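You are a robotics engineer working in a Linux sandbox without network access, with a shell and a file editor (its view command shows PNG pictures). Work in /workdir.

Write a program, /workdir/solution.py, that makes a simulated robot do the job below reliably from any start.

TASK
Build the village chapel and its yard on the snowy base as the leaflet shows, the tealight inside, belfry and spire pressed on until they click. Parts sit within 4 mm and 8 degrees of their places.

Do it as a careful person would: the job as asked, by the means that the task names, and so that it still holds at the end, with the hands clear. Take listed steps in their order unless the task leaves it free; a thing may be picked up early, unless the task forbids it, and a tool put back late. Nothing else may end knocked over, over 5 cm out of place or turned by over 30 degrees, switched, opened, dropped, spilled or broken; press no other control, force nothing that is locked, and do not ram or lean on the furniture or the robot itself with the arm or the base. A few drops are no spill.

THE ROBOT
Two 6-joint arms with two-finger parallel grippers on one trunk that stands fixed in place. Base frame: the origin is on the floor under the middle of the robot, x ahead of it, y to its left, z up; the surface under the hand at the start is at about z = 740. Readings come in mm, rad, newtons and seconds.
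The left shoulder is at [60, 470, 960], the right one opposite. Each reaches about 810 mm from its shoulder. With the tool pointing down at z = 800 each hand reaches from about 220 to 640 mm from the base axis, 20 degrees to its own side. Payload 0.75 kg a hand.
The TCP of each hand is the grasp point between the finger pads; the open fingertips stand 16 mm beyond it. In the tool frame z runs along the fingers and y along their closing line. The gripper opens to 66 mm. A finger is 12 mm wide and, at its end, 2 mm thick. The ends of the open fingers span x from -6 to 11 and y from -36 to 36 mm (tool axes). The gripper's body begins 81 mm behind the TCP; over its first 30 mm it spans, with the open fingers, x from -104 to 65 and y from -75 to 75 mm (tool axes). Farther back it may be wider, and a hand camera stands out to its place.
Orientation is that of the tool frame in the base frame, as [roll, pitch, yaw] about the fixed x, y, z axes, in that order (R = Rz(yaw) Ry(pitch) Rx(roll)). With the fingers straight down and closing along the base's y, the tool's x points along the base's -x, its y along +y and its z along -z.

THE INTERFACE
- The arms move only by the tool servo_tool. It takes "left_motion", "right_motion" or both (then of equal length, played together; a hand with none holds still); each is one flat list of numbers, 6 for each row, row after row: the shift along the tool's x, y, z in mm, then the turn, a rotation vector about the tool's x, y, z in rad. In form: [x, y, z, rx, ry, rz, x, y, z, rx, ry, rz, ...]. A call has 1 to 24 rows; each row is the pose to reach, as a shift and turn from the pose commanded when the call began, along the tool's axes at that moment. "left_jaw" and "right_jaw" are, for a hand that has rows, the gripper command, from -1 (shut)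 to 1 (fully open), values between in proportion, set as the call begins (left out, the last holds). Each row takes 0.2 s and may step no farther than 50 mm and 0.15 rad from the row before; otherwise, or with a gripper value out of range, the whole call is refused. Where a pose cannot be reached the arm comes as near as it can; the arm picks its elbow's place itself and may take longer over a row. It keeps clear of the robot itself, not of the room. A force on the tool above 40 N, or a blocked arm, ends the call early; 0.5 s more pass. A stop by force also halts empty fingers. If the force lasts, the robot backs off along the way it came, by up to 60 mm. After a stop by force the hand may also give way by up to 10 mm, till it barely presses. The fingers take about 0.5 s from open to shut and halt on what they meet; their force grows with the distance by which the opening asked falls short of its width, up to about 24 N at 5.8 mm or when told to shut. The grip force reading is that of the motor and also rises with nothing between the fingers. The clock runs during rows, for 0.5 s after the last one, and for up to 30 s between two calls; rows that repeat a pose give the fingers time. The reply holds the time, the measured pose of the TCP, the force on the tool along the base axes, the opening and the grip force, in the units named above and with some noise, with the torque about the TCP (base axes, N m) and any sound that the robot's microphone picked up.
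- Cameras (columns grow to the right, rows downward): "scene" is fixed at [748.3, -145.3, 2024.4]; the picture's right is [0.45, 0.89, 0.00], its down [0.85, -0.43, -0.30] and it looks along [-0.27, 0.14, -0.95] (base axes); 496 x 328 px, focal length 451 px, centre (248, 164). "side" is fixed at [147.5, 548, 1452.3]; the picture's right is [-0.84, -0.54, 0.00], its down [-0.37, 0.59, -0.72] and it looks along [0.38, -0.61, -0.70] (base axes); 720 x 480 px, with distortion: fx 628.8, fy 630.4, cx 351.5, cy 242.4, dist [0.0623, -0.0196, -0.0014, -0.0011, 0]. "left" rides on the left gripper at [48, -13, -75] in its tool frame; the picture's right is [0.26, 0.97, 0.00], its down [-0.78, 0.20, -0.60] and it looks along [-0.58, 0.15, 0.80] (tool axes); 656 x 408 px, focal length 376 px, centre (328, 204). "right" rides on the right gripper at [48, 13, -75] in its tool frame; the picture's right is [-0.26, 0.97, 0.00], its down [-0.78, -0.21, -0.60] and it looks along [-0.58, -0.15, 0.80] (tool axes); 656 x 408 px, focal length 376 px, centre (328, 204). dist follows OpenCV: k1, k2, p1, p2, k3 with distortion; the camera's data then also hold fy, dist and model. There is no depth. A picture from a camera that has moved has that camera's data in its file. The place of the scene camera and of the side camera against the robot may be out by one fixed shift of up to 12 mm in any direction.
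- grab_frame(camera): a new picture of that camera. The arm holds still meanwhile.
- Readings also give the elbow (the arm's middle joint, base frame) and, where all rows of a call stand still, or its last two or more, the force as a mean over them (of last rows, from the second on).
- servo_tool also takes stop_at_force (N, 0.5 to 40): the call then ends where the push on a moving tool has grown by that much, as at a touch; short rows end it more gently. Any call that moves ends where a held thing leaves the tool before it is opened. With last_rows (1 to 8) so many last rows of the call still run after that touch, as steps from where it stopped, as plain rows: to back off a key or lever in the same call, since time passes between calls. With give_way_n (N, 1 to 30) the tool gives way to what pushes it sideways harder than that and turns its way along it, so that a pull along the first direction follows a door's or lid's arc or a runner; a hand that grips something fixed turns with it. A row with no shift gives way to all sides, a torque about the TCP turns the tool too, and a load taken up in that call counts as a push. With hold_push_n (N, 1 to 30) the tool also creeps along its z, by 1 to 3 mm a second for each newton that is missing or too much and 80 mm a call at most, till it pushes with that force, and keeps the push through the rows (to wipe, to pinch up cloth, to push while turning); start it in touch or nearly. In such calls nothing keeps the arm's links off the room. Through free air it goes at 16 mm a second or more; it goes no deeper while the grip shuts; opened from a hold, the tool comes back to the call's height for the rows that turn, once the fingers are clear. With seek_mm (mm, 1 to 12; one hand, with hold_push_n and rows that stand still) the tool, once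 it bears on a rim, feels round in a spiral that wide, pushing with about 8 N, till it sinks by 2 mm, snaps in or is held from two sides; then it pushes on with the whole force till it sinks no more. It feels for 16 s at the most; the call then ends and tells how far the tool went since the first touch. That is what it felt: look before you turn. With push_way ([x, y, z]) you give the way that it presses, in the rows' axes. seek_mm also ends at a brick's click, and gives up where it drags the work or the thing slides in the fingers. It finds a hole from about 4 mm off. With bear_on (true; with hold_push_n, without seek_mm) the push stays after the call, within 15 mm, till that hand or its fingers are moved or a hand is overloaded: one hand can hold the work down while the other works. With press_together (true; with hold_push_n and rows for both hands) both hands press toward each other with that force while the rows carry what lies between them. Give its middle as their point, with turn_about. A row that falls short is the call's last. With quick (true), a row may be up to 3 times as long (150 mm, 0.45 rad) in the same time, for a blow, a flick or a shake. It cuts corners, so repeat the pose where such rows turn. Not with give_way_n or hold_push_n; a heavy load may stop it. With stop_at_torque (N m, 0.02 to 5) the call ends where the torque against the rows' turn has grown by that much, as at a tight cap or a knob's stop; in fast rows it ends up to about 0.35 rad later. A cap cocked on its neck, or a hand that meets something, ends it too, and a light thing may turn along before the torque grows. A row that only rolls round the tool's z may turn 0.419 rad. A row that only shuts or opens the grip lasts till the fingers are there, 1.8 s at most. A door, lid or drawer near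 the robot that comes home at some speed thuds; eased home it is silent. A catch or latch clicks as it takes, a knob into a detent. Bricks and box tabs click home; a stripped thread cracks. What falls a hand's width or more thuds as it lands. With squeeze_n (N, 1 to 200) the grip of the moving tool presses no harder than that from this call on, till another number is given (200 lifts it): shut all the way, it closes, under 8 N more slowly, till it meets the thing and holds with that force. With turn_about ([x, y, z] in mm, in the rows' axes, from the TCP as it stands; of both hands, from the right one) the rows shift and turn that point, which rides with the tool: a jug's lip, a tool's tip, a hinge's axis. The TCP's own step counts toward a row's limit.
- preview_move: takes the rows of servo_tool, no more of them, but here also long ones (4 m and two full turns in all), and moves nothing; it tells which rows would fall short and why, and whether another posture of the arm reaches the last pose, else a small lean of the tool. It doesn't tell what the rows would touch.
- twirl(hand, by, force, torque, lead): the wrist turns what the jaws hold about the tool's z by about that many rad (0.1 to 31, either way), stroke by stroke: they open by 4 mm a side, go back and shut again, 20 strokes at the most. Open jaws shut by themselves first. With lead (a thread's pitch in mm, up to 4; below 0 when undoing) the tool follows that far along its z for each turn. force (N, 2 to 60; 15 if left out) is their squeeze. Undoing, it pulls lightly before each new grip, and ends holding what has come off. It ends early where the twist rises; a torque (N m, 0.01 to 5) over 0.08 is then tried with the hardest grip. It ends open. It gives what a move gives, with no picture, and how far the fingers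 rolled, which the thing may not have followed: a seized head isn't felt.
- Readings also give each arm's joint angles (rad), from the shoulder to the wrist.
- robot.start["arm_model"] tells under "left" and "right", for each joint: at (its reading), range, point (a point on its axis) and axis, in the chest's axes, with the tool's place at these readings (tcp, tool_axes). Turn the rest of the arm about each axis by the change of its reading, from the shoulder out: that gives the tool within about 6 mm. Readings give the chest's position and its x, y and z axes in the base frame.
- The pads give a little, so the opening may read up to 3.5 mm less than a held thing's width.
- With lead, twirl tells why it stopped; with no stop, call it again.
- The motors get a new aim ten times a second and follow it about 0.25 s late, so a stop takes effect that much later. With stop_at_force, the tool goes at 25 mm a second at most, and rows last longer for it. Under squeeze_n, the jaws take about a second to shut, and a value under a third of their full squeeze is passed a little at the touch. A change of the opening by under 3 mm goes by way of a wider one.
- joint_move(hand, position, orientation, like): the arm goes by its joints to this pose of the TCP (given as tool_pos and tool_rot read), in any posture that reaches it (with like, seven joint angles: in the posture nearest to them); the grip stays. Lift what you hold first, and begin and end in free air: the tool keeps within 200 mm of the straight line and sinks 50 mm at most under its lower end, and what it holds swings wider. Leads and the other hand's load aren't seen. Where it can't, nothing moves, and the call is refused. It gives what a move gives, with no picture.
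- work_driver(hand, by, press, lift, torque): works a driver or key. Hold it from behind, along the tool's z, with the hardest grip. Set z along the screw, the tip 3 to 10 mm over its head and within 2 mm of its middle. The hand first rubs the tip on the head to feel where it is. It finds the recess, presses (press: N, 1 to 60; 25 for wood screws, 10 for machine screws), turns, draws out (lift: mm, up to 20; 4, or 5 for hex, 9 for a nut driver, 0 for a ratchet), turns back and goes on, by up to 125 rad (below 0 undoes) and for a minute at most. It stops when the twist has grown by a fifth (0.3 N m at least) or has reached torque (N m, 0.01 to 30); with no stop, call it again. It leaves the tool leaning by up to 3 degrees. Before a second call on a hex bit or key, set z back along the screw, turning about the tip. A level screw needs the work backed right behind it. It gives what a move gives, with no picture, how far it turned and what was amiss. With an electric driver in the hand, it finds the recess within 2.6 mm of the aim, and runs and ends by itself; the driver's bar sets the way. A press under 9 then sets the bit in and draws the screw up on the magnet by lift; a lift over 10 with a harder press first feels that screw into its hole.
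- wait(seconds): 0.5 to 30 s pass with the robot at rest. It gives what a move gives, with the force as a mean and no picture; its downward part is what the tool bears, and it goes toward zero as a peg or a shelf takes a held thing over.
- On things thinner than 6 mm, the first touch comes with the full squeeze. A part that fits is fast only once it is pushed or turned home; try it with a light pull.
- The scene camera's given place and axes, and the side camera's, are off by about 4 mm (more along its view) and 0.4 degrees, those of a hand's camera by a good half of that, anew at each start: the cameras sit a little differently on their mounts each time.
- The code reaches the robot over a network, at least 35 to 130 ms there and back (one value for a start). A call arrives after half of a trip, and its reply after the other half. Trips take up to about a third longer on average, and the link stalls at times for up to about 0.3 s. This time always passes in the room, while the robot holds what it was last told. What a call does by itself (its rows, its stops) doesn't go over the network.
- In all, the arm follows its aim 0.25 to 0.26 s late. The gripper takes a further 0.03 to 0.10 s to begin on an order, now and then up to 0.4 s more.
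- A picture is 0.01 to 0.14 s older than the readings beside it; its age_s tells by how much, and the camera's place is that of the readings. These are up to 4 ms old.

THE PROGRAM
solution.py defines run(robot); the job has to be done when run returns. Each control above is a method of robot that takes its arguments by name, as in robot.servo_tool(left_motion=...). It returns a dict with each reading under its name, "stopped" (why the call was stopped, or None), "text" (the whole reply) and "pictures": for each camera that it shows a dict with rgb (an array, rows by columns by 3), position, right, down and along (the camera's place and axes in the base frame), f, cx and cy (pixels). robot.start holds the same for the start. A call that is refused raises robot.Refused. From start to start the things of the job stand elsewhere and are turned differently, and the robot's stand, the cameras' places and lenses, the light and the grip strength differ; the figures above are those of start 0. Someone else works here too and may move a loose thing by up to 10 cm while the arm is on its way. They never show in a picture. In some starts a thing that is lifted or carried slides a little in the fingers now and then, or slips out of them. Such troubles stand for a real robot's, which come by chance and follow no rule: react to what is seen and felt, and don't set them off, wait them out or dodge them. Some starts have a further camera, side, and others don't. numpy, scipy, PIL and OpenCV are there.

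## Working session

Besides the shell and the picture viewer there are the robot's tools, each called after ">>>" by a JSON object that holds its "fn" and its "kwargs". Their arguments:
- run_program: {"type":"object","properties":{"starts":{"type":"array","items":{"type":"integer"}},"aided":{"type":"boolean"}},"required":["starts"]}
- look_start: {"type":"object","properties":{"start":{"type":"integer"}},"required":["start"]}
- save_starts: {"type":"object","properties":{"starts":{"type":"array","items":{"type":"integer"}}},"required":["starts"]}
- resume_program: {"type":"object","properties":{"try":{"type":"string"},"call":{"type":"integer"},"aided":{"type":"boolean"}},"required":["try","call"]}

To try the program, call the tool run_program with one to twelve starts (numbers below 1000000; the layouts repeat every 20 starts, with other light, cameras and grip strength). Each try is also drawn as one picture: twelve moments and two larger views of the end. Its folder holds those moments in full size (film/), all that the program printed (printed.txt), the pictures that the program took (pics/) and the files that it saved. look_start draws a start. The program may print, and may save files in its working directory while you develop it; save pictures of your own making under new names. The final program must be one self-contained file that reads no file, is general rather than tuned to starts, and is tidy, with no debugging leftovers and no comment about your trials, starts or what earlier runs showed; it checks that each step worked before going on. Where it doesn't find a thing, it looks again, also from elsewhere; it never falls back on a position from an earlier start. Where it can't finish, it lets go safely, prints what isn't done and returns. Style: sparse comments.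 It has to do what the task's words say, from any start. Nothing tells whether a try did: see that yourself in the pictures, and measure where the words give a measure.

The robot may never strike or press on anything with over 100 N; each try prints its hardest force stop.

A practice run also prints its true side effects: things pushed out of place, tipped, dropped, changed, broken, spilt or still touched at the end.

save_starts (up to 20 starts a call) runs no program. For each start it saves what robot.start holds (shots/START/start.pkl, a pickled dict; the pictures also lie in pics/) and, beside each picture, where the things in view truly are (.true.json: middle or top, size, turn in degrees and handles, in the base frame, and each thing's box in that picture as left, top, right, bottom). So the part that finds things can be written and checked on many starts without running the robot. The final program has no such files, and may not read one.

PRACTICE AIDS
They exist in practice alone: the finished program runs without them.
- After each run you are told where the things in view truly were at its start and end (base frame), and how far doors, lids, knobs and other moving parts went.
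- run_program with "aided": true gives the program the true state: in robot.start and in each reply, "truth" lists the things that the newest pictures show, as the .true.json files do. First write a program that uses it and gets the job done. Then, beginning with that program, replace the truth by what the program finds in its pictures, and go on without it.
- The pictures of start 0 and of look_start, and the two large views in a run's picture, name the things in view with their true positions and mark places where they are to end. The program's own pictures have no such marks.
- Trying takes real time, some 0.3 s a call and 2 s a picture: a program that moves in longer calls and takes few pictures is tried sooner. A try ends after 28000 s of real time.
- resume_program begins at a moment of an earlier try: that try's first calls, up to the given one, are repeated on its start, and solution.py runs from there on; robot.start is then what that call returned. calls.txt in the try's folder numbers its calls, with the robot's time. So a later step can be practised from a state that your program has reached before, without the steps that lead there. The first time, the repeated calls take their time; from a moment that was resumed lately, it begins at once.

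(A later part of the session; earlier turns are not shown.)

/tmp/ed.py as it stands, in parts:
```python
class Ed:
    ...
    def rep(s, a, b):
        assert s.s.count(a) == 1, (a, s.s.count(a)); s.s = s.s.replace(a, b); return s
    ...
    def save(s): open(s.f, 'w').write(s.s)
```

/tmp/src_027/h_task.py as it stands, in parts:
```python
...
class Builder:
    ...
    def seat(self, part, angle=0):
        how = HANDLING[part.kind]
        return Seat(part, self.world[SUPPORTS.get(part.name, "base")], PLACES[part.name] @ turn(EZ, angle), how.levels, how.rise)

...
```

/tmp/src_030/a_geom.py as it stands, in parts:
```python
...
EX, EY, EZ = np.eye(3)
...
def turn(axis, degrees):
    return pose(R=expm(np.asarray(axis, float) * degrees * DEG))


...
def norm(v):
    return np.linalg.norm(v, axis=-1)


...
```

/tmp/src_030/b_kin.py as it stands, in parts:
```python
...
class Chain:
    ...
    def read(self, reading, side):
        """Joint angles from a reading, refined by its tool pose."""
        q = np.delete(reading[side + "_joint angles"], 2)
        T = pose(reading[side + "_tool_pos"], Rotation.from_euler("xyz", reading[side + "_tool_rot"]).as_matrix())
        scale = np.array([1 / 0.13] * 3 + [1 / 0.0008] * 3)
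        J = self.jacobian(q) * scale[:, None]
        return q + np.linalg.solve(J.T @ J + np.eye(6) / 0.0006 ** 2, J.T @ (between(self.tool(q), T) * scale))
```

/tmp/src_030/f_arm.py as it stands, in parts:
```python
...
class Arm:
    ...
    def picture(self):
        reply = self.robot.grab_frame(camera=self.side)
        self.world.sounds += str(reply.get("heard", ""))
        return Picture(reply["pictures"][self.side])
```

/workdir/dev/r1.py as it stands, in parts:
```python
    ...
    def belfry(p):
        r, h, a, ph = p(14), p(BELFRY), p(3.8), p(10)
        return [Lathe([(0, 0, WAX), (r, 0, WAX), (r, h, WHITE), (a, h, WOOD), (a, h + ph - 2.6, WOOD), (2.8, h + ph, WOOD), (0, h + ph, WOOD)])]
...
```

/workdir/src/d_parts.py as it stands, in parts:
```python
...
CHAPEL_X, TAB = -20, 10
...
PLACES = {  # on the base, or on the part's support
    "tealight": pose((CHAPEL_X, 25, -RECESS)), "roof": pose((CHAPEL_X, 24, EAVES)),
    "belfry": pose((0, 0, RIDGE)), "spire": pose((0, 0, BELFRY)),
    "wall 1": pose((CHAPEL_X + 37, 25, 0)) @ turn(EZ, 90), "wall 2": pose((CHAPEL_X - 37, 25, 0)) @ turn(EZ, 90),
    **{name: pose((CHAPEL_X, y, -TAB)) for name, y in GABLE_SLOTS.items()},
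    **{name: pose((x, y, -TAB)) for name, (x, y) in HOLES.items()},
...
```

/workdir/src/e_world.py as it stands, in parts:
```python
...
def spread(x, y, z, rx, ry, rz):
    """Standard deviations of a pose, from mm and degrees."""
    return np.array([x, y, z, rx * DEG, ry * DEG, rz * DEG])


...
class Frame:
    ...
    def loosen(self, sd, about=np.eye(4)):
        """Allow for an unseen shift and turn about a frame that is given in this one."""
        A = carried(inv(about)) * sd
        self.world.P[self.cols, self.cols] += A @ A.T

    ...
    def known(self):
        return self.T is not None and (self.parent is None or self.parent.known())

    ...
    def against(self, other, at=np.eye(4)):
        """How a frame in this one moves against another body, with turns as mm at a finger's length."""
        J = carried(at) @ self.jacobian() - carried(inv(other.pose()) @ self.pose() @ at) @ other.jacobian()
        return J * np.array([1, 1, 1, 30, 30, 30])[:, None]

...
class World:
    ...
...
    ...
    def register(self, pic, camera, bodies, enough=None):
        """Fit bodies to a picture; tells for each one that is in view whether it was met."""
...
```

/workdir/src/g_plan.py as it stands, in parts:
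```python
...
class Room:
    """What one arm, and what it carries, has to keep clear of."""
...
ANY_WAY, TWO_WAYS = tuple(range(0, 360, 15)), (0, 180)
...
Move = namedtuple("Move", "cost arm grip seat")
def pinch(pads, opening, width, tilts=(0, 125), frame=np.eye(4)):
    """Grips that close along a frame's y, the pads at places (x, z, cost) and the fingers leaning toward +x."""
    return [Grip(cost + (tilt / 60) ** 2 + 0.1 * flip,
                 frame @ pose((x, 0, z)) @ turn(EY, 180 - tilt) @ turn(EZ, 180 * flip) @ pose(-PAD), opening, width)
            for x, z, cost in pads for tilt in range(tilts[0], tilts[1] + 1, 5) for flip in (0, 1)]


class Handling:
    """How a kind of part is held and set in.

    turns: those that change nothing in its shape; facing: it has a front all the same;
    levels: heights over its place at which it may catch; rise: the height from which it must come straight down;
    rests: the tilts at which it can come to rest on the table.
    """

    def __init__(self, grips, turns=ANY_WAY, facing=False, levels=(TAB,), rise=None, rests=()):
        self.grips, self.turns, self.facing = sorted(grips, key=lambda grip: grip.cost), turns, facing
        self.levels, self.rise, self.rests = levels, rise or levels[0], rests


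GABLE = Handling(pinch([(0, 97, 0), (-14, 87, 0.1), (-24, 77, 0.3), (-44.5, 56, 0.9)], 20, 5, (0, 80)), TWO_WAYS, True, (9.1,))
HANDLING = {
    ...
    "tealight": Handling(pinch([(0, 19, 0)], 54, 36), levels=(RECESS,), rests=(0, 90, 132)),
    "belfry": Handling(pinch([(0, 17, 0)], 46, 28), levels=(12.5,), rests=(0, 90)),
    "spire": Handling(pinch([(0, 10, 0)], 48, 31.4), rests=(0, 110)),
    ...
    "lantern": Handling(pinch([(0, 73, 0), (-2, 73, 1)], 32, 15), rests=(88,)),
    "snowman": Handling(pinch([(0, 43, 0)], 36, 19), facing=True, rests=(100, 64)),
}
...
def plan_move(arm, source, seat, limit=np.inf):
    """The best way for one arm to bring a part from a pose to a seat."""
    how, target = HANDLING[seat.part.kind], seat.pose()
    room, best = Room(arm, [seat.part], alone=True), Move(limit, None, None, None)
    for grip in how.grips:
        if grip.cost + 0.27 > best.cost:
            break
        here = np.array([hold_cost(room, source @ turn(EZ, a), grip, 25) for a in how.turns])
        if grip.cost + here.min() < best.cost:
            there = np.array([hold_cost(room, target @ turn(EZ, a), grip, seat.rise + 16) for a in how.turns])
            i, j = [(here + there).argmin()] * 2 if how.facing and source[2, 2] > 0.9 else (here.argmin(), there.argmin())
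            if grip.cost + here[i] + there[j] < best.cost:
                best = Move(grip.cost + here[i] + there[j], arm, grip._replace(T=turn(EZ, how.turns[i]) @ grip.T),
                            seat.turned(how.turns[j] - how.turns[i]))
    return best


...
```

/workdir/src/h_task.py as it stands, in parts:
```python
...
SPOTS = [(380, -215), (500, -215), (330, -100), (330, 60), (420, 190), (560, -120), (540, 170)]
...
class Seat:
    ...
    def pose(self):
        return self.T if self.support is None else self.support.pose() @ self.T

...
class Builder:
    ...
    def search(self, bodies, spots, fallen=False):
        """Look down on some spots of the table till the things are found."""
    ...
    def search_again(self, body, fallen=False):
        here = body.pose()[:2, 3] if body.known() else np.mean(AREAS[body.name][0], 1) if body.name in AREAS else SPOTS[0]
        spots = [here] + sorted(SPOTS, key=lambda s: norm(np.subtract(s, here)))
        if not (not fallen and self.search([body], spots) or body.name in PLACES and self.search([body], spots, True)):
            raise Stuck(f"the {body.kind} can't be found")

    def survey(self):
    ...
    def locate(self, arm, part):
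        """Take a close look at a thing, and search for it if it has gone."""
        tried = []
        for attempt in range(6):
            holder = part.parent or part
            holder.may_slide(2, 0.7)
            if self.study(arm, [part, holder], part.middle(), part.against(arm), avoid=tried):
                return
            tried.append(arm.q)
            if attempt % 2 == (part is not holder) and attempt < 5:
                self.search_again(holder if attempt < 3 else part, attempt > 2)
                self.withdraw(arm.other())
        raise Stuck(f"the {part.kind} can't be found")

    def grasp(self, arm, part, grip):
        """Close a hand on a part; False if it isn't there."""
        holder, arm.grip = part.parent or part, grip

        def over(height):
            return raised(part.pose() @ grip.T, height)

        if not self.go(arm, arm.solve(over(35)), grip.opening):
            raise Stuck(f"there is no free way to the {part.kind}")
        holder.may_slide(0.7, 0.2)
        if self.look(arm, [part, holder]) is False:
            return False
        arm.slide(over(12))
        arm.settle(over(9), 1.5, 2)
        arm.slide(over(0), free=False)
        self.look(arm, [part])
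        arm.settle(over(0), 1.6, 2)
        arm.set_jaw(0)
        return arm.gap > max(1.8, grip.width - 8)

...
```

```bash
cd /workdir && cat src/e_world.py; cat dev/t13.py; cat dev/env.py dev/hooks.py
```

```text
# ---------------------------------------------------------------- where things are

def needed(body):
    """The share of a body's edges that a picture must show."""
    return {"base": 0.7, "rack": 0.6, "strip": 0.55, "tall tree": 0.4}.get(body.kind, 0.45)


def spread(x, y, z, rx, ry, rz):
    """Standard deviations of a pose, from mm and degrees."""
    return np.array([x, y, z, rx * DEG, ry * DEG, rz * DEG])


def lattice(*axes):
    return np.stack(np.meshgrid(*axes, indexing="ij"), -1).reshape(-1, len(axes))


class Frame:
    """A body or camera, posed against a parent, with six entries in the common estimate."""

    def __init__(self, world, name, parent=None, T=None, sd=np.zeros(6)):
        self.world, self.name, self.kind = world, name, kind(name)
        self.solids, hulls = SHAPES.get(self.kind, ([], []))
        self.hulls = [Hull(points) for points in hulls]
        self.cols = world.allot(self, 6)
        self.put(parent, T, sd)

    def put(self, parent, T, sd):
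        self.parent, self.T = parent, T
        self.world.P[self.cols] = self.world.P[:, self.cols] = 0
        self.loosen(sd)

    def loosen(self, sd, about=np.eye(4)):
        """Allow for an unseen shift and turn about a frame that is given in this one."""
        A = carried(inv(about)) * sd
        self.world.P[self.cols, self.cols] += A @ A.T

    def may_slide(self, mm, degrees):
        self.loosen(spread(mm, mm, 0, 0, 0, degrees), pose(R=self.pose()[:3, :3].T))

    def attach(self, parent):
        """Change the parent, and keep the pose and what is known of it."""
        T, J = self.pose(), self.jacobian()
        if parent is not None:
            T = inv(parent.pose()) @ T
            J = J - carried(T) @ parent.jacobian()
        A = np.eye(len(self.world.P))
        A[self.cols] = J
        self.world.P = A @ self.world.P @ A.T
        self.parent, self.T = parent, T

    def known(self):
        return self.T is not None and (self.parent is None or self.parent.known())

    def root(self):
        """The arm that bears this, if any."""
        return self.parent.root() if isinstance(self.parent, Frame) else self.parent

    def pose(self):
        return self.T if self.parent is None else self.parent.pose() @ self.T

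    def corners(self):
        return np.vstack([h.box for h in self.hulls])

    def middle(self):
        return apply(self.pose(), (self.corners().min(0) + self.corners().max(0)) / 2)

    def resting(self, tilt):
        """The pose in which it lies on the table, with its middle over the origin, when tilted by so much."""
        box = apply(turn(EY, tilt), self.corners())
        return pose((-(box[:, 0].min() + box[:, 0].max()) / 2, 0, TABLE_Z - box[:, 2].min())) @ turn(EY, tilt)

    def jacobian(self):
        J = np.zeros((6, len(self.world.P))) if self.parent is None else carried(self.T) @ self.parent.jacobian()
        J[:, self.cols] += np.eye(6)
        return J

    def against(self, other, at=np.eye(4)):
        """How a frame in this one moves against another body, with turns as mm at a finger's length."""
        J = carried(at) @ self.jacobian() - carried(inv(other.pose()) @ self.pose() @ at) @ other.jacobian()
        return J * np.array([1, 1, 1, 30, 30, 30])[:, None]

    def state(self):
        return self.T

    def correct(self, state, d):
        self.T = None if state is None else nudge(state, d)


class Finger:
    kind = "finger"

    def __init__(self, arm, sign):
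        self.arm, self.sign, self.solids = arm, sign, FINGERS[sign < 0]

    def offset(self):
        return pose((0, self.sign * self.arm.gap / 2, 0))

    def pose(self):
        return self.arm.pose() @ self.offset()

    def jacobian(self):
        return carried(self.offset()) @ self.arm.jacobian()


class View:
    """The edges of some bodies in one picture, as functions of a whitened change u of the estimate."""

    def __init__(self, world, pic, camera, bodies):
        self.world, self.pic, self.bodies, self.frames = world, pic, bodies, [camera] + bodies
        A = np.vstack([f.jacobian() for f in self.frames])
        self.misfit = np.concatenate([spread(*[0.03] * 3, *[0.01] * 3)] + [
            spread(0.25, 0.25, 0.5, 1.2, 1.2, 0.1) if "tree" in b.kind else spread(*[0.1] * 3, *[0.12] * 3) for b in bodies]) ** 2
        self.L = np.linalg.cholesky(A @ world.P @ A.T + np.diag(self.misfit))
        self.white = np.linalg.inv(self.L).T
        self.gain = world.P @ A.T @ self.white
        self.before = [f.state() for f in world.frames]
        self.u = np.zeros(len(A))
        self.poses = [f.pose() for f in self.frames]

    def move(self, u):
        self.u = u
        self.world.correct(self.gain @ u, self.before)
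        extra = (self.misfit * (self.white @ u)).reshape(-1, 6)
        self.poses = [nudge(f.pose(), d) for f, d in zip(self.frames, extra)]

    def edges(self, most=220):
        items = [(b.solids, T) for b, T in zip(self.bodies, self.poses[1:])] + self.world.scenery(self.bodies)
        return Edges(self.pic, self.poses[0], items, range(len(self.bodies)), most)

    def points(self, E):
        """The edge points in the camera's frame, and how they move with u."""
        Xc, ways = np.zeros((len(E.X), 3)), np.zeros((len(E.X), 3, len(self.u)))
        for i, T in enumerate(self.poses[1:]):
            k, M, L = E.owner == i, inv(self.poses[0]) @ T, self.L[6 * i + 6:6 * i + 12]
            Xc[k] = apply(M, E.X[k])
            ways[k] = M[:3, :3] @ (L[:3] + np.cross(L[3:].T, E.X[k, None]).transpose(0, 2, 1))
        return Xc, ways - self.L[:3] - np.cross(self.L[3:6].T, Xc[:, None]).transpose(0, 2, 1)

    def pixels(self, E):
        Xc, ways = self.points(E)
        G = self.pic.f / Xc[:, 2:, None] * (ways[:, :2] - Xc[:, :2, None] / Xc[:, 2:, None] * ways[:, 2:])
        return self.pic.project(Xc), G

    def weights(self, E):
        return np.where(E.crease, 0.3, 1) * np.where(E.bristly, 0.12, 1)

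    def lock(self):
        """Search the picture along the estimate's least certain modes; gives the doubt left, in pixels."""
        E = self.edges(120)
        if (~E.crease).sum() < 12:
            return None
        G = self.pixels(E)[1]
        _, size, modes = np.linalg.svd(G.reshape(-1, len(self.u)) / np.sqrt(len(G)), full_matrices=False)
        n = min(3, (size > 1.3).sum())
        if n == 0:
            return size[0]
        step = max(2.0, (np.prod(5.6 * size[:n]) / 50000) ** (1 / n))
        grid = lattice(*[np.arange(-int(2.8 * s / step + 0.5), 2.8 * s / step + 0.5) * step / s for s in size[:n]])
        Xc, ways = self.points(E)
        score = E.agreement(self.pic, Xc, ways @ modes[:n].T, grid) * np.exp(-0.015 * (grid ** 2).sum(1))
        self.move(grid[score.argmax()] @ modes[:n])
        return max(step / 2, size[n])

    def fit(self):
        """Bring the model's edges onto the picture's; gives, for the bodies in view, the share that were met."""
        doubt = self.lock()
        if doubt is None:
            return {}
        reach = np.clip(2.5 * doubt + 1, 2.5, 10)
        while True:
            E = self.edges()
            if (~E.crease).sum() < 12:
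                return {}
            d, quality = E.match(self.pic, E.uv, reach)
            goal = (E.uv * E.across).sum(1) + d
            for _ in range(4):
                uv, G = self.pixels(E)
                r, J = goal - (uv * E.across).sum(1), np.einsum("ni,nij->nj", E.across, G)
                w = quality * (quality > 0.1) * self.weights(E) / (1 + (r / (0.35 * reach)) ** 2) ** 2
                self.H = J.T * w @ J + np.eye(len(self.u))
                self.move(self.u + np.linalg.solve(self.H, J.T * w @ r - self.u))
            if reach <= 2:
                self.met = (quality > 0.12) & (abs(r) < np.where(self.weights(E) < 1, 1.6, 1.0))
                self.E = E
                met = {body: self.met[(E.owner == i) & ~E.crease] for i, body in enumerate(self.bodies)}
                return {body: m.mean() for body, m in met.items() if len(m) >= 12}
            reach = max(2, reach * 0.55)

    def merit(self):
        """How well the first body fits, after a trial that leaves the estimate as it was."""
        met = self.met[self.E.owner == 0] if self.fit() else []
        self.reject()
        return np.sum(met) / (len(met) + 5)

    def promise(self, interest):
        """By how much such a picture would lessen the variance of some rows of the estimate."""
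        E = self.edges(100)
        J = np.einsum("ni,nij->nj", E.across, self.pixels(E)[1])
        one, A = np.eye(len(self.u)), interest @ self.gain
        return np.trace(A @ (one - np.linalg.inv(J.T * (0.4 * self.weights(E)) @ J + one)) @ A.T)

    def accept(self):
        self.world.P -= self.gain @ (np.eye(len(self.u)) - np.linalg.inv(self.H)) @ self.gain.T

    def reject(self):
        self.move(0 * self.u)


class World:
    """One Kalman estimate of the arms' errors, the cameras' mounts and all the bodies."""

    def __init__(self):
        self.P, self.frames, self.arms, self.bodies, self.sounds = np.zeros((0, 0)), [], {}, {}, ""
        for name in ["base", "rack", "strip", "leaflet", "roof", "tealight", "belfry", "spire"] + RACKED + LINED_UP:
            self.bodies[name] = Frame(self, name)
        for name, (board, T) in STORES.items():
            play = (0.4, 0.1, 0.2) if name in RACKED else (0.7, 0.7, 0)
            self[name].put(self[board], T, spread(0.3, 0.3, 0.1, *play))

    def __getitem__(self, name):
        return self.bodies[name]

    def allot(self, frame, n):
        self.frames.append(frame)
        self.P = np.pad(self.P, (0, n))
        return slice(len(self.P) - n, len(self.P))

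    def correct(self, dx, states=None):
        for frame, state in zip(self.frames, states or [f.state() for f in self.frames]):
            frame.correct(state, dx[frame.cols])

    def measure(self, J, error, sd):
        """Take in that J times the change of the estimate is error."""
        K = self.P @ J.T @ np.linalg.inv(J @ self.P @ J.T + np.diag(np.square(sd)))
        self.P -= K @ J @ self.P
        self.P = (self.P + self.P.T) / 2
        self.correct(K @ error)

    def present(self):
        return [b for b in self.bodies.values() if b.known()]

    def carried_by(self, parent):
        return [b for b in self.present() if b.parent is parent]

    def scenery(self, but=()):
        shown = self.present() + [f for arm in self.arms.values() for f in arm.fingers]
        return [(b.solids, b.pose()) for b in shown if b not in but] + [x for arm in self.arms.values() for x in arm.limbs()]

    def reconsider(self, pic, camera, bodies, guesses, margin):
        """Give the first body another of these poses if that fits a picture better by a margin."""
        guesses, merits = [bodies[0].T] + guesses, []
        for guess in guesses:
            bodies[0].T = guess
            merits.append(View(self, pic, camera, bodies).merit() + margin * (not merits))
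        LOG("merits", np.array(merits), "NOTE pivot" * bool(np.argmax(merits)))
        bodies[0].T = guesses[np.argmax(merits)]

    def register(self, pic, camera, bodies, enough=None):
        """Fit bodies to a picture; tells for each one that is in view whether it was met."""
        seen, bodies = {}, list(dict.fromkeys(bodies))
        least = {b: enough if enough and b is bodies[0] else needed(b) for b in bodies}
        while bodies:
            view = View(self, pic, camera, bodies)
            spare = {b: share - least[b] for b, share in view.fit().items()}
            worst = min(spare, key=spare.get, default=None)
            if worst is not None and spare[worst] >= 0:
                view.accept()
                return {**seen, **dict.fromkeys(spare, True)}
            view.reject()
            if worst is None:
                break
            bodies.remove(worst)
            seen[worst] = False
        return seen

    def scan(self, pic, camera, body, box, yaws, tilt, step):
        """The best place for a body, with what it carries, that rests on the table inside a box; and its score."""
        group, T = [body] + self.carried_by(body), camera.pose()
        local = [body.resting(tilt) @ (np.eye(4) if b is body else b.T) for b in group]
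        tile = 0.3 * (T[2, 3] - TABLE_Z)
        mids = [np.linspace(lo, hi, 2 * int((hi - lo) / tile) + 3)[1::2] for lo, hi in box]
        grid = lattice(*[np.arange(lo - m[0], m[0] - lo, step * tile / 0.3 / pic.f) for (lo, _), m in zip(box, mids)])
        best = (0, None)
        for x, y, yaw in lattice(*mids, yaws):
            poses = np.array([pose((x, y, 0)) @ turn(EZ, yaw) @ M for M in local])
            E = Edges(pic, T, [(b.solids, M) for b, M in zip(group, poses)], range(len(group)), 150)
            if (~E.crease).sum() >= 12:
                M = (inv(T) @ poses)[E.owner]
                Xc = np.einsum("nij,nj->ni", M[:, :3, :3], E.X) + M[:, :3, 3]
                score = E.agreement(pic, Xc, np.tile(T[:2, :3].T, (len(Xc), 1, 1)), grid)
                if score.max() > best[0]:
                    best = (score.max(), pose((*grid[score.argmax()], 0)) @ poses[0])
        return best
exec(open('dev/env.py').read())
LOG=lambda *a:None
V=pick(['belfry'],'029',parents=['table'],most=60); ims=[]
for run,n in V:
    b,pic,cam,bodies=qview(run,n); p=b.world['belfry']; T0=p.T; ms=[]; ys=[]
    p.loosen(spread(0,0,0,0,0,5))
    for a in (0,12,24,36,48):
        p.T=T0@turn(EZ,a); v=View(b.world,pic,cam,[p]); sh=v.fit()
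        if not sh: break
        m=v.met[v.E.owner==0]; ms.append(m.sum()/(len(m)+5)); ys.append(heading(p.T)%60); v.reject()
    if not ms: continue
    e=cam.pose()[:3,3]-p.T[:3,3]
    print(run[9:],n,f'd{norm(e):.0f} el{np.degrees(np.arcsin(e[2]/norm(e))):.0f}',np.array(ms),round(ys[np.argmax(ms)],1))
    p.T=T0@turn(EZ,12*np.argmax(ms)); v=View(b.world,pic,cam,[p]); v.fit(); ims.append(zoom(v,p,220))
cv2.imwrite('view/m.png',tile(ims[:18],6))
import pickle, json, time, sys, glob
for f in sorted(glob.glob('src/*.py')): exec(compile(open(f).read(), f, 'exec'))
exec(open('dev/plot.py').read()); exec(open('dev/show.py').read())
np.set_printoptions(suppress=True, precision=2, linewidth=200)
def heading(T): return np.arctan2(T[1, 0], T[0, 0]) / DEG
def slant(T): return np.arccos(np.clip(T[2, 2], -1, 1)) / DEG
_note = Arm.note
def note(s, r): _note(s, r); s.force = np.array(r[s.side + "_wrist_force"])
Arm.note = note
def truth(s): return json.load(open(f'shots/{s % 20}/pics/000_scene.true.json'))['things']
def tpose(t, z): return pose((*t['centre'][:2], z)) @ turn(EZ, t['yaw'])
def start(s): return pickle.load(open(f'shots/{s}/start.pkl', 'rb'))
class Fake:
    def __init__(s, st): s.start = st
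    Refused = Exception
def LOG(*a): print(*a)
def restore(b, d):
    w = b.world; w.P = d['P'].copy()
    for f, x in zip(w.frames, d['frames']):
        if isinstance(f, Arm): f.__dict__.update(x); f.now = None; f.caution = 0
        else: f.T, f.parent = x['T'], None if x['parent'] is None else w.frames[x['parent']]
    b.__dict__.update(d['extra'])
def state(run, name):
    b = Builder(Fake(pickle.load(open(f'runs/{run}/first.pkl', 'rb')))); restore(b, pickle.load(open(f'runs/{run}/st_{name}.pkl', 'rb'))); return b
def view(run, n, k=0):
    """builder before the fit, picture, camera, bodies"""
    d = pickle.load(open(f'runs/{run}/v/{n:04d}_{k}.pkl', 'rb'))
    b = Builder(Fake(pickle.load(open(f'runs/{run}/first.pkl', 'rb')))); restore(b, d['state'])
    p = d['pic']; p['rgb'] = cv2.imdecode(pickle.load(open(f'runs/{run}/v/{n:04d}_0.pkl', 'rb'))['pic']['rgb'], 1)
    cam = b.world.frames[d['cam']]
    return b, Picture(p), cam, (cam.parent.fingers if d['bodies'][0] == 'finger' else [b.world[x] for x in d['bodies']])
def rectify(pic, Tcam, Tpart, y, xr, zr, s=10):
    xs, zs = np.arange(xr[0], xr[1], 1 / s), np.arange(zr[1], zr[0], -1 / s)
    X = np.stack([*np.meshgrid(xs, [y], zs, indexing='ij')], -1)[:, 0].transpose(1, 0, 2)
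    uv = pic.project(apply(inv(Tcam) @ Tpart, X)).astype(np.float32)
    im = cv2.remap(pic.rgb, uv[..., 0], uv[..., 1], cv2.INTER_CUBIC)
    im = (255 * (np.clip(im, 0, 255) / 255) ** 0.85).astype(np.uint8)[:, :, ::-1].copy()
    for x in range(int(np.ceil(xr[0] / 4)) * 4, int(xr[1]), 4):
        U = int((x - xr[0]) * s); cv2.line(im, (U, 0), (U, 8), (0, 255, 255)); 
        if x % 8 == 0: cv2.putText(im, str(x), (U - 10, 20), 0, 0.4, (0, 255, 255))
    for z in range(int(np.ceil(zr[0] / 4)) * 4, int(zr[1]), 4):
        V = int((zr[1] - z) * s); cv2.line(im, (0, V), (8, V), (0, 255, 255)); cv2.putText(im, str(z), (10, V + 4), 0, 0.4, (0, 255, 255))
    return im
def draw(im, poly, xr, zr, s=10, c=(255, 0, 255)):
    P = np.array([((x - xr[0]) * s, (zr[1] - z) * s) for x, z in poly]); cv2.polylines(im, [np.round(P * 8).astype(np.int32)], True, c, 1, cv2.LINE_AA, 3)
def laid(s, j2=0):
    b = Builder(Fake(start(s))); w = b.world; tr = truth(s); Z = np.zeros(6)
    w['base'].put(None, tpose(tr[0], 760), Z); w['roof'].put(None, tpose(tr[6], 740), Z); w['tealight'].put(None, tpose(tr[1], 740), Z)
    w['rack'].put(None, tpose(dict(centre=(np.array(tr[7]['centre']) + tr[3]['centre']) / 2, yaw=tr[7]['yaw']), 756.4), Z)
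    w['strip'].put(None, tpose(tr[13], 756.4), Z)
    pic = Picture(start(s)['pictures']['scene'])
    w['leaflet'].put(None, w.scan(pic, b.scene, w['leaflet'], ((630, 780), (-150, 200)), np.arange(-110, -69, 4), 1.5)[1], Z)
    w['belfry'].put(None, pose((440, -190, 740)), Z); w['spire'].put(None, pose((440, -265, 740)), Z)
    for a in b.arms: a.caution = 0; a.error[1] = j2; a.q = home(a); a.now = None
    return b
import re, os
_B = {}
def qview(run, n, k=0):
    if 'b' not in _B: _B['b'] = Builder(Fake(start(0)))
    b = _B['b']; d = pickle.load(open(f'runs/{run}/v/{n:04d}_{k}.pkl', 'rb')); restore(b, d['state'])
    p = d['pic']; p['rgb'] = cv2.imdecode(pickle.load(open(f'runs/{run}/v/{n:04d}_0.pkl', 'rb'))['pic']['rgb'], 1)
    cam = b.world.frames[d['cam']]
    return b, Picture(p), cam, (cam.parent.fingers if d['bodies'][0] == 'finger' else [b.world[x] for x in d['bodies']])
def index(pattern):
    """(run, n, k, side, {name: (met, all)}) of all logged views"""
    out = []
    for d in sorted(glob.glob(f'runs/{pattern}*')):
        cnt = {}
        for l in open(d + '/log.txt'):
            m = re.match(r'\[(\d+) \d+s\]   view (\w+) (.*)', l)
            if m:
                n = int(m[1]); k = cnt[n] = cnt.get(n, -1) + 1
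                out.append((d[5:], n, k, m[2], {a.strip(): (int(x), int(y)) for a, x, y in re.findall(r'([a-z][a-z 0-9]*):(\d+)/(\d+)', m[3])}))
    return out
def files(pattern):
    """(run, n, side, names, held, {name: (distance, parent)}) of first fits"""
    cache = f'view/idx_{pattern}.pkl'
    if os.path.exists(cache): return pickle.load(open(cache, 'rb'))
    out = []; b = _B.setdefault('b', Builder(Fake(start(0))))
    for f in sorted(glob.glob(f'runs/{pattern}*/v/*_0.pkl')):
        d = pickle.load(open(f, 'rb')); restore(b, d['state']); cam = b.world.frames[d['cam']]
        if d['bodies'][0] == 'finger' or cam.parent is None: continue
        par = lambda x: 'own' if x.parent is cam.parent else 'held' if isinstance(x.parent, Arm) else getattr(x.parent, 'name', 'table')
        out.append((f.split('/')[1], int(f[-10:-6]), {x: (norm(b.world[x].pose()[:3, 3] - cam.pose()[:3, 3]), par(b.world[x])) for x in d['bodies']}))
    pickle.dump(out, open(cache, 'wb')); return out
def pick(kinds, pattern='022', first=True, parents=None, most=40, seed=0):
    L = [(r, n) for r, n, c in files(pattern) if any(kind(x) in kinds and (not parents or c[x][1] in parents) for x in list(c)[:1 if first else 9])]
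    rs = np.random.RandomState(seed); return [L[i] for i in sorted(rs.permutation(len(L))[:most])]
def fitted(run, n, loosen=0.7):
    b, pic, cam, bodies = qview(run, n); bodies = list(dict.fromkeys(bodies))
    for x in bodies: x.loosen(spread(1, 1, 1, 0.5, 0.5, 0.5) * loosen * (1 if isinstance(x.parent, Arm) else np.array([1, 1, .3, .3, .3, 1])))
    v = View(b.world, pic, cam, bodies); return b, v, v.fit()
def zoom(v, body, size=260, dots=True):
    T = inv(v.poses[0]) @ v.poses[1 + v.bodies.index(body)]
    uv = v.pic.project(apply(T, np.vstack([h.box for h in body.hulls]))); lo = np.clip(uv.min(0) - 8, 0, v.pic.size - 30); hi = np.clip(uv.max(0) + 8, lo + 20, v.pic.size)
    s = size / (hi - lo).max(); M = np.array([[s, 0, -s * lo[0]], [0, s, -s * lo[1]]])
    im = cv2.warpAffine((255 * (v.pic.rgb / 255) ** 0.85).astype(np.uint8)[:, :, ::-1].copy(), M, (size, size), flags=cv2.INTER_CUBIC)
    if dots:
        for u, m, c in zip(v.pixels(v.E)[0], v.met, v.E.crease): cv2.circle(im, tuple(np.round((u - lo) * s * 8).astype(int)), 8 if not c else 4, (0, 255, 0) if m else (255, 0, 255), -1, cv2.LINE_AA, 3)
    return im
def sheet(views, kinds, cols=6, size=260, dots=True, out='view/m.png'):
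    ims = []
    for run, n in views:
        b, v, sh = fitted(run, n)
        body = [x for x in v.bodies if x.kind in kinds][0]
        if body not in sh: continue
        im = zoom(v, body, size, dots); cv2.putText(im, f'{run[9:]}:{n} {sh[body]:.2f}', (3, 13), 0, .45, (0, 255, 255)); ims.append(im)
    cv2.imwrite(out, tile(ims, cols))
def refine(kd, make, views, rounds=2):
    """make(p) -> solids, with p(value[, sd]) marking the parameters"""
    init = []; make(lambda v, sd=1.0: (init.append((v, sd)), v)[1]); x0, sd = np.array(init).T; x = x0.copy()
    def build(x): it = iter(x); return make(lambda v, sd=1.0: next(it))
    for r in range(rounds):
        solids = build(x); moved = [build(x + 1e-4 * e) for e in np.eye(len(x))]
        H, g, shares = np.diag(sd ** -2.), (x0 - x) / sd ** 2, []
        for run, n in views:
            for f in _B.setdefault('b', Builder(Fake(start(0)))).world.bodies.values():
                if f.kind == kd: f.solids = solids
            b, v, sh = fitted(run, n)
            mine = [i for i, f in enumerate(v.bodies) if f.kind == kd and sh.get(f, 0) > 0.35]
            if not mine: continue
            shares += [sh[v.bodies[i]] for i in mine]
            E = v.edges(400); d, q = E.match(v.pic, E.uv, 2.2); uv, G = v.pixels(E); Ju = np.einsum('ni,nij->nj', E.across, G)
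            w = q * (q > 0.1) * v.weights(E) / (1 + (d / 1.0) ** 2) ** 2 / 0.5 ** 2 * 0.3
            def pts(sol):
                X = []
                for i, f in enumerate(v.bodies):
                    for s in (sol if f.kind == kd else f.solids):
                        X.append(apply(inv(v.poses[0]) @ v.poses[i + 1] @ s.frame, s.edges(apply(inv(v.poses[i + 1] @ s.frame), v.poses[0][:3, 3]))[0]))
                return np.vstack(X)
            X0 = pts(solids); Jp = np.zeros((len(d), len(x)))
            for j, m in enumerate(moved):
                X1 = pts(m)
                if X1.shape == X0.shape: Jp[:, j] = ((v.pic.project(X1[E.index]) - v.pic.project(X0[E.index])) * E.across).sum(1) / 1e-4
            A = np.linalg.inv(Ju.T * w @ Ju + np.eye(len(v.u))); B = Jp.T * w @ Ju
            H += Jp.T * w @ Jp - B @ A @ B.T; g += Jp.T * w @ d - B @ A @ (Ju.T * w @ d - v.u)
        x = x + np.linalg.solve(H, g)
        print(kd, len(shares), 'share', np.percentile(shares, [10, 50, 90]))
    print('  ' + '  '.join(f'{a:g}>{b_:.2f}({s:.2f})' for a, b_, s in zip(x0, x, np.sqrt(np.diag(np.linalg.inv(H))))))
    return x


# ======== dev hooks
import pickle, time, os
np.set_printoptions(suppress=True, precision=2, linewidth=200)
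def heading(T): return np.arctan2(T[1, 0], T[0, 0]) / DEG
def slant(T): return np.arccos(np.clip(T[2, 2], -1, 1)) / DEG
_note = Arm.note
def note(s, r): _note(s, r); s.force = np.array(r[s.side + "_wrist_force"])
Arm.note = note
class Counted:
    def __init__(s, robot, n=0): s._r, s.n, s.Refused, s.start = robot, n, robot.Refused, robot.start
    def __getattr__(s, k):
        def f(**kw):
            s.n += 1; r = getattr(s._r, k)(**kw)
            if r.get('stopped'): LOG('  STOPPED', r['stopped'])
            if r.get('truth'): s.truth = r['truth']
            return r
        return f
RB = None; T0 = time.time(); LOGF = None
def LOG(*a):
    global LOGF
    if LOGF is None: LOGF = open('log.txt', 'w')
    print(f'[{RB.n if RB else 0} {time.time() - T0:.0f}s]', *[round(x, 2) if isinstance(x, float) else x for x in a], file=LOGF, flush=True)
def dump(b):
    w = b.world
    idx = {id(f): i for i, f in enumerate(w.frames)}
    fr = [({k: v for k, v in f.__dict__.items() if k in ('error', 'q', 'command', 'friction', 'friction_doubt', 'gap', 'force')} if isinstance(f, Arm) else
           dict(T=f.T, parent=None if f.parent is None else idx[id(f.parent)], name=f.name)) for f in w.frames]
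    import copy
    return copy.deepcopy(dict(P=w.P, frames=fr, n=RB.n if RB else 0, extra={k: v for k, v in b.__dict__.items() if isinstance(v, (list, dict, set, float, int, str)) and k != 'arms'}))
def restore(b, d):
    w = b.world; w.P = d['P'].copy()
    for f, x in zip(w.frames, d['frames']):
        if isinstance(f, Arm): f.__dict__.update(x); f.now = None; f.caution = 0
        else: f.T, f.parent = x['T'], None if x['parent'] is None else w.frames[x['parent']]
    b.__dict__.update(d['extra'])
def save(b, name): pickle.dump(dump(b), open(f'st_{name}.pkl', 'wb')); LOG('saved', name)
BUILD = None
_init = Builder.__init__
def init(s, robot):
    global BUILD
    _init(s, robot); BUILD = s
Builder.__init__ = init
_pinit = Picture.__init__
def pinit(s, data): _pinit(s, data); s.n = RB.n if RB else 0; s.data = data
Picture.__init__ = pinit
_fit = View.fit
def fit(v):
    if RB is not None:
        os.makedirs('v', exist_ok=True)
        names = [getattr(x, 'name', 'finger') for x in v.bodies]
        k = len([f for f in os.listdir('v') if f.startswith(f'{v.pic.n:04d}') and f.endswith('pkl')])
        tag = f'v/{v.pic.n:04d}_{k}'
        d = dict(v.pic.data); d['rgb'] = cv2.imencode('.png', d['rgb'])[1] if k == 0 else None
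        pickle.dump(dict(state=dump(BUILD), pic=d, cam=v.world.frames.index(v.frames[0]), bodies=names), open(tag + '.pkl', 'wb'))
    before = [inv(v.poses[0]) @ T for T in v.poses[1:]]
    share = _fit(v)
    if RB is not None:
        side = getattr(v.frames[0].parent, 'side', 'scene')
        if not share: LOG('  view', f'{v.pic.n}_{k}', side, names, None)
        else:
            per = [f'{n}:{v.met[(v.E.owner == i) & ~v.E.crease].sum()}/{((v.E.owner == i) & ~v.E.crease).sum()}' for i, n in enumerate(names)]
            LOG('  view', f'{v.pic.n}_{k}', side, ' '.join(per), f'|u| {norm(v.u):.1f} moved', between(before[0], inv(v.poses[0]) @ v.poses[1]) * [1, 1, 1, 57.3, 57.3, 57.3])
            im = (255 * (v.pic.rgb / 255) ** 0.8).astype(np.uint8)[:, :, ::-1].copy()
            for u, m in zip(v.pixels(v.E)[0], v.met): cv2.circle(im, tuple(np.round(u * 8).astype(int)), 5, (0, 255, 0) if m else (255, 0, 255), -1, cv2.LINE_AA, 3)
            cv2.imwrite(tag + '.jpg', im, [cv2.IMWRITE_JPEG_QUALITY, 92])
    return share
View.fit = fit
_follow = Arm.follow
def follow(s, path, *a, **k):
    ok = _follow(s, path, *a, **k)
    LOG('  move', s.side, ok, 'at', s.pose()[:3, 3].round(1), 'miss', s.pose()[:3, 3] - s.pose(path[-1])[:3, 3], 'dq', ((s.q - path[-1]) * 1000).round(0), 'F', s.force, 'gap', s.gap)
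    return ok
Arm.follow = follow
_run = run
def run(robot):
    global RB
    RB = Counted(robot)
    try: (dev if 'dev' in globals() else _run)(RB)
    finally:
        if BUILD: save(BUILD, 'end')
def resumed(robot, path):
    d = pickle.load(open('/workdir/runs/' + path, 'rb')); robot.n = d['n']
    st = pickle.load(open('/workdir/shots/0/start.pkl', 'rb'))
    import glob
    first = {}
    for f in sorted(glob.glob('/workdir/runs/' + path.split('/')[0] + '/first.pkl')): st = pickle.load(open(f, 'rb'))
    now = robot.start; robot.start = st
    pickle.dump(st, open('first.pkl', 'wb'))
    b = Builder(robot); restore(b, d); return b
def fresh(robot):
    pickle.dump(robot.start, open('first.pkl', 'wb')); return Builder(robot)
def foot(b, part, angle=0):
    return between(b.target(part, angle), part.pose()) * [1, 1, 1, 57.3, 57.3, 57.3]
def doubt(b, part):
    J = part.against(b.base); return np.sqrt(np.diag(J @ b.world.P @ J.T))
SENT = []
_send = Arm.send
def send(s, commands, *a, **k):
    q0, c0, t0 = s.q, s.command, getattr(s, 'reply', {}).get('time', 0)
    ok = _send(s, commands, *a, **k); r = s.reply
    SENT.append(dict(n=RB.n, side=s.side, q0=q0, c0=c0, cs=np.array(commands), q=s.q, t=r['time'], F=np.r_[r[s.side + '_wrist_force'], r[s.side + '_torque']], Fm=r.get(s.side + '_mean force'), ok=ok))
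    more = [l for l in r['text'].splitlines() if not l.startswith(('left_', 'right_', 'chest', 'time')) and 'joints allow' not in l]
    odd = {k: v for k, v in r.items() if not k.startswith(('left', 'right', 'chest', 'time', 'text', 'pictures', 'stopped', 'truth'))}
    if more or odd: LOG('  text', more, odd)
    return ok
Arm.send = send
_save = save
def save(b, name): _save(b, name); pickle.dump(SENT, open('sent.pkl', 'wb'))
def resumed_any(robot, pattern):
    """pick the saved state whose arms stand as they do now"""
    import glob
    qs = [Chain(s).read(robot.start, s) for s in SIDES]; best = (9, None)
    for f in glob.glob('/workdir/runs/' + pattern):
        d = pickle.load(open(f, 'rb')); A = [x['q'] for x in d['frames'] if 'q' in x]
        best = min(best, (norm(A[0] - qs[0]) + norm(A[1] - qs[1]), f))
    print('resumed', best)
    return resumed(robot, best[1][len('/workdir/runs/'):])
```

```bash
cd /workdir && cat dev/ed.py && python - <<'EOF'
exec(open('dev/ed.py').read())
Ed('src/g_plan.py').rep('''    turns: those that change nothing in its shape; facing: it has a front all the same;
''','''    turns: those that change nothing in its shape; period: the least turn that changes nothing in its looks;
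''').rep('''turns=ANY_WAY, facing=False, levels=(TAB,), rise=None, rests=()):
        self.grips, self.turns, self.facing = sorted(grips, key=lambda grip: grip.cost), turns, facing
''','''turns=ANY_WAY, period=1, levels=(TAB,), rise=None, rests=()):
        self.grips, self.turns, self.period = sorted(grips, key=lambda grip: grip.cost), turns, period
''').rep('TWO_WAYS, True, (9.1,))','TWO_WAYS, 360, (9.1,))').rep('46, 28), levels=(12.5,)','46, 28), period=60, levels=(12.5,)'
).rep('36, 19), facing=True,','36, 19) + pinch([(0, 23.6, 1.5)], 44, 27), period=360,'
).rep('''    room, best = Room(arm, [seat.part], alone=True), Move(limit, None, None, None)
''','''    room, best = Room(arm, [seat.part], alone=True), Move(limit, None, None, None)
    askew = (np.subtract.outer(how.turns, how.turns) % how.period > 0) & (source[2, 2] > 0.9)
''').rep('''            i, j = [(here + there).argmin()] * 2 if how.facing and source[2, 2] > 0.9 else (here.argmin(), there.argmin())
            if grip.cost + here[i] + there[j] < best.cost:
                best = Move(grip.cost + here[i] + there[j], arm, grip._replace(T=turn(EZ, how.turns[i]) @ grip.T),
''','''            costs = np.where(askew, np.inf, grip.cost + here[:, None] + there)
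            i, j = np.unravel_index(costs.argmin(), costs.shape)
            if costs[i, j] < best.cost:
                best = Move(costs[i, j], arm, grip._replace(T=turn(EZ, how.turns[i]) @ grip.T),
''').save()
Ed('src/h_task.py').rep('''        spots = [here] + sorted(SPOTS, key=lambda s: norm(np.subtract(s, here)))
        if not (not fallen and self.search([body], spots) or body.name in PLACES and self.search([body], spots, True)):
''','''        spots = [here] + sorted(SPOTS, key=lambda s: norm(np.subtract(s, here)))
        standing = not (fallen or body.known() and body.pose()[2, 2] < 0.9)
        if not (standing and self.search([body], spots) or body.name in PLACES and self.search([body], spots, True)):
''').rep('''part.against(arm), avoid=tried):
                return
''','''part.against(arm), avoid=tried):
                if part.kind == "belfry":
                    self.find_windows(arm, part)
                return
''').rep('''    def grasp(self, arm, part, grip):
''','''    def find_windows(self, arm, belfry):
        pic = arm.picture()
        belfry.loosen(spread(1, 1, 0, 0, 0, 5))
        self.world.reconsider(pic, arm.camera, [belfry], [belfry.T @ turn(EZ, angle) for angle in (12, 24, 36, 48)], 0)
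        self.world.register(pic, arm.camera, [belfry])

    def grasp(self, arm, part, grip):
''').save()
EOF
grep -n "facing" src/*.py; cat dev/xd.py dev/xe.py; cat dev/sum.py
```

```text
class Ed:
    def __init__(s, f): s.f = f; s.s = open(f).read()
    def rep(s, a, b):
        assert s.s.count(a) == 1, (a, s.s.count(a)); s.s = s.s.replace(a, b); return s
    def span(s, a, b, new):
        assert s.s.count(a) == 1, (a, s.s.count(a)); i = s.s.index(a); j = s.s.index(b, i + 1) if b else len(s.s); s.s = s.s[:i] + new + s.s[j:]; return s
    def save(s): open(s.f, 'w').write(s.s)
exec(open('/workdir/dev/x0.py').read())
DROP = {}
_deliver = Builder.deliver
def deliver(s, arm, seat):
    f = DROP.pop(seat.part.name, None)
    if f is not None:
        way = Room(arm).route(arm.solve(seat.tool(seat.rise + 25)), arm.gap)
        path = [a + (b - a) * t for a, b in zip(way, way[1:]) for t in np.linspace(0, 1, 8)[1:]]
        P = np.array([arm.pose(q)[:3, 3] for q in path]); d = norm(P[:, :2] - P[0, :2]); k = np.argmax(d >= f * d[-1])
        arm.follow(path[:k + 1]); LOG('NOTE drop', seat.part.name, seat.part.pose()[:3, 3])
        arm.set_jaw(66); arm.set_jaw(0); s.check_hold(arm)
    return _deliver(s, arm, seat)
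Builder.deliver = deliver
def dev(robot):
    b = resumed_any(robot, PATTERN); rs = np.random.RandomState(int(1000 * abs(b.base.T[0, 3])) % 10000 + SEED)
    for name in NAMES:
        DROP[name] = rs.uniform(0.15, 0.7)
        try: b.carry(b.world[name])
        except Stuck as e:
            print(name, e); b.stand_clear()
            for a in b.arms: a.picture()
            robot.grab_frame(camera='scene')
            if name in CHAPEL: break
    b.stand_clear()
exec(open('/workdir/dev/x0.py').read())
DROP = {}
_deliver = Builder.deliver
def deliver(s, arm, seat):
    f = DROP.pop(seat.part.name, None)
    if f is not None:
        way = Room(arm).route(arm.solve(seat.tool(seat.rise + 25)), arm.gap)
        path = [a + (b - a) * t for a, b in zip(way, way[1:]) for t in np.linspace(0, 1, 8)[1:]]
        P = np.array([arm.pose(q)[:3, 3] for q in path]); d = norm(P[:, :2] - P[0, :2]); k = np.argmax(d >= f * d[-1])
        arm.follow(path[:k + 1]); LOG('NOTE drop', seat.part.name, seat.part.pose()[:3, 3])
        arm.set_jaw(66); arm.set_jaw(0); s.check_hold(arm)
    return _deliver(s, arm, seat)
Builder.deliver = deliver
def dev(robot):
    b = resumed_any(robot, PATTERN); rs = np.random.RandomState(int(1000 * abs(b.base.T[0, 3])) % 10000 + SEED)
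    for name in NAMES:
        DROP[name] = rs.uniform(0.15, 0.7)
        try: b.carry(b.world[name])
        except Stuck as e:
            print(name, e); b.stand_clear()
            for a in b.arms: a.picture()
            robot.grab_frame(camera='scene')
            if name in CHAPEL: break
    b.stand_clear()
PATTERN='029_*/st_spire.pkl'; NAMES=YARD[:5]; SEED=0
import sys,re,glob
for d in sorted(sum((glob.glob(f'runs/{a}*') for a in sys.argv[1:]),[]), key=lambda d:(d[:8],int(d.split('start')[1]))):
    out=[];pecks=0;flags=''
    for l in open(d+'/log.txt'):
        m=re.match(r'\[(\d+) (\d+)s\] (.*)',l)
        if not m: continue
        n,t,x=m.groups()
        if x.startswith('peck'): pecks+=1
        elif x.startswith('PLACED'):
            name=x[7:x.index('[')].strip(); seen=x[x.index('['):x.index(']')]
            seen=''.join({'True':'+','False':'-','None':'.'}[s.strip()] for s in seen[1:].split(','))
            out.append(f"{name.replace(' ','')[:4]}{name[-1] if name[-1].isdigit() else ''}:{pecks}{'' if seen=='++' else seen}"); pecks=0
        elif x.startswith(('LOST','BACK','STUCK','NOTE')): out.append(f'<{n} {x[:70]}>')
        elif 'NOTE pivot' in x: out.append(f'<{n} pivot {x[7:34]}>')
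        elif x.startswith('ROOF') and abs(float(x[5:]))>1.5: out.append(f'<{x}>')
        elif 'STOPPED' in x: out.append(f'<{n} {x.strip()[:60]}>')
        elif 'heard' in x and 'snap' not in x: out.append(f'<{n} {x.strip()[:40]}>')
        elif x.startswith('spot') and int(n)>30: out.append(f'<{n} {x[:22]}>')
    print(d[5:],f'{t}s',' '.join(out))
```

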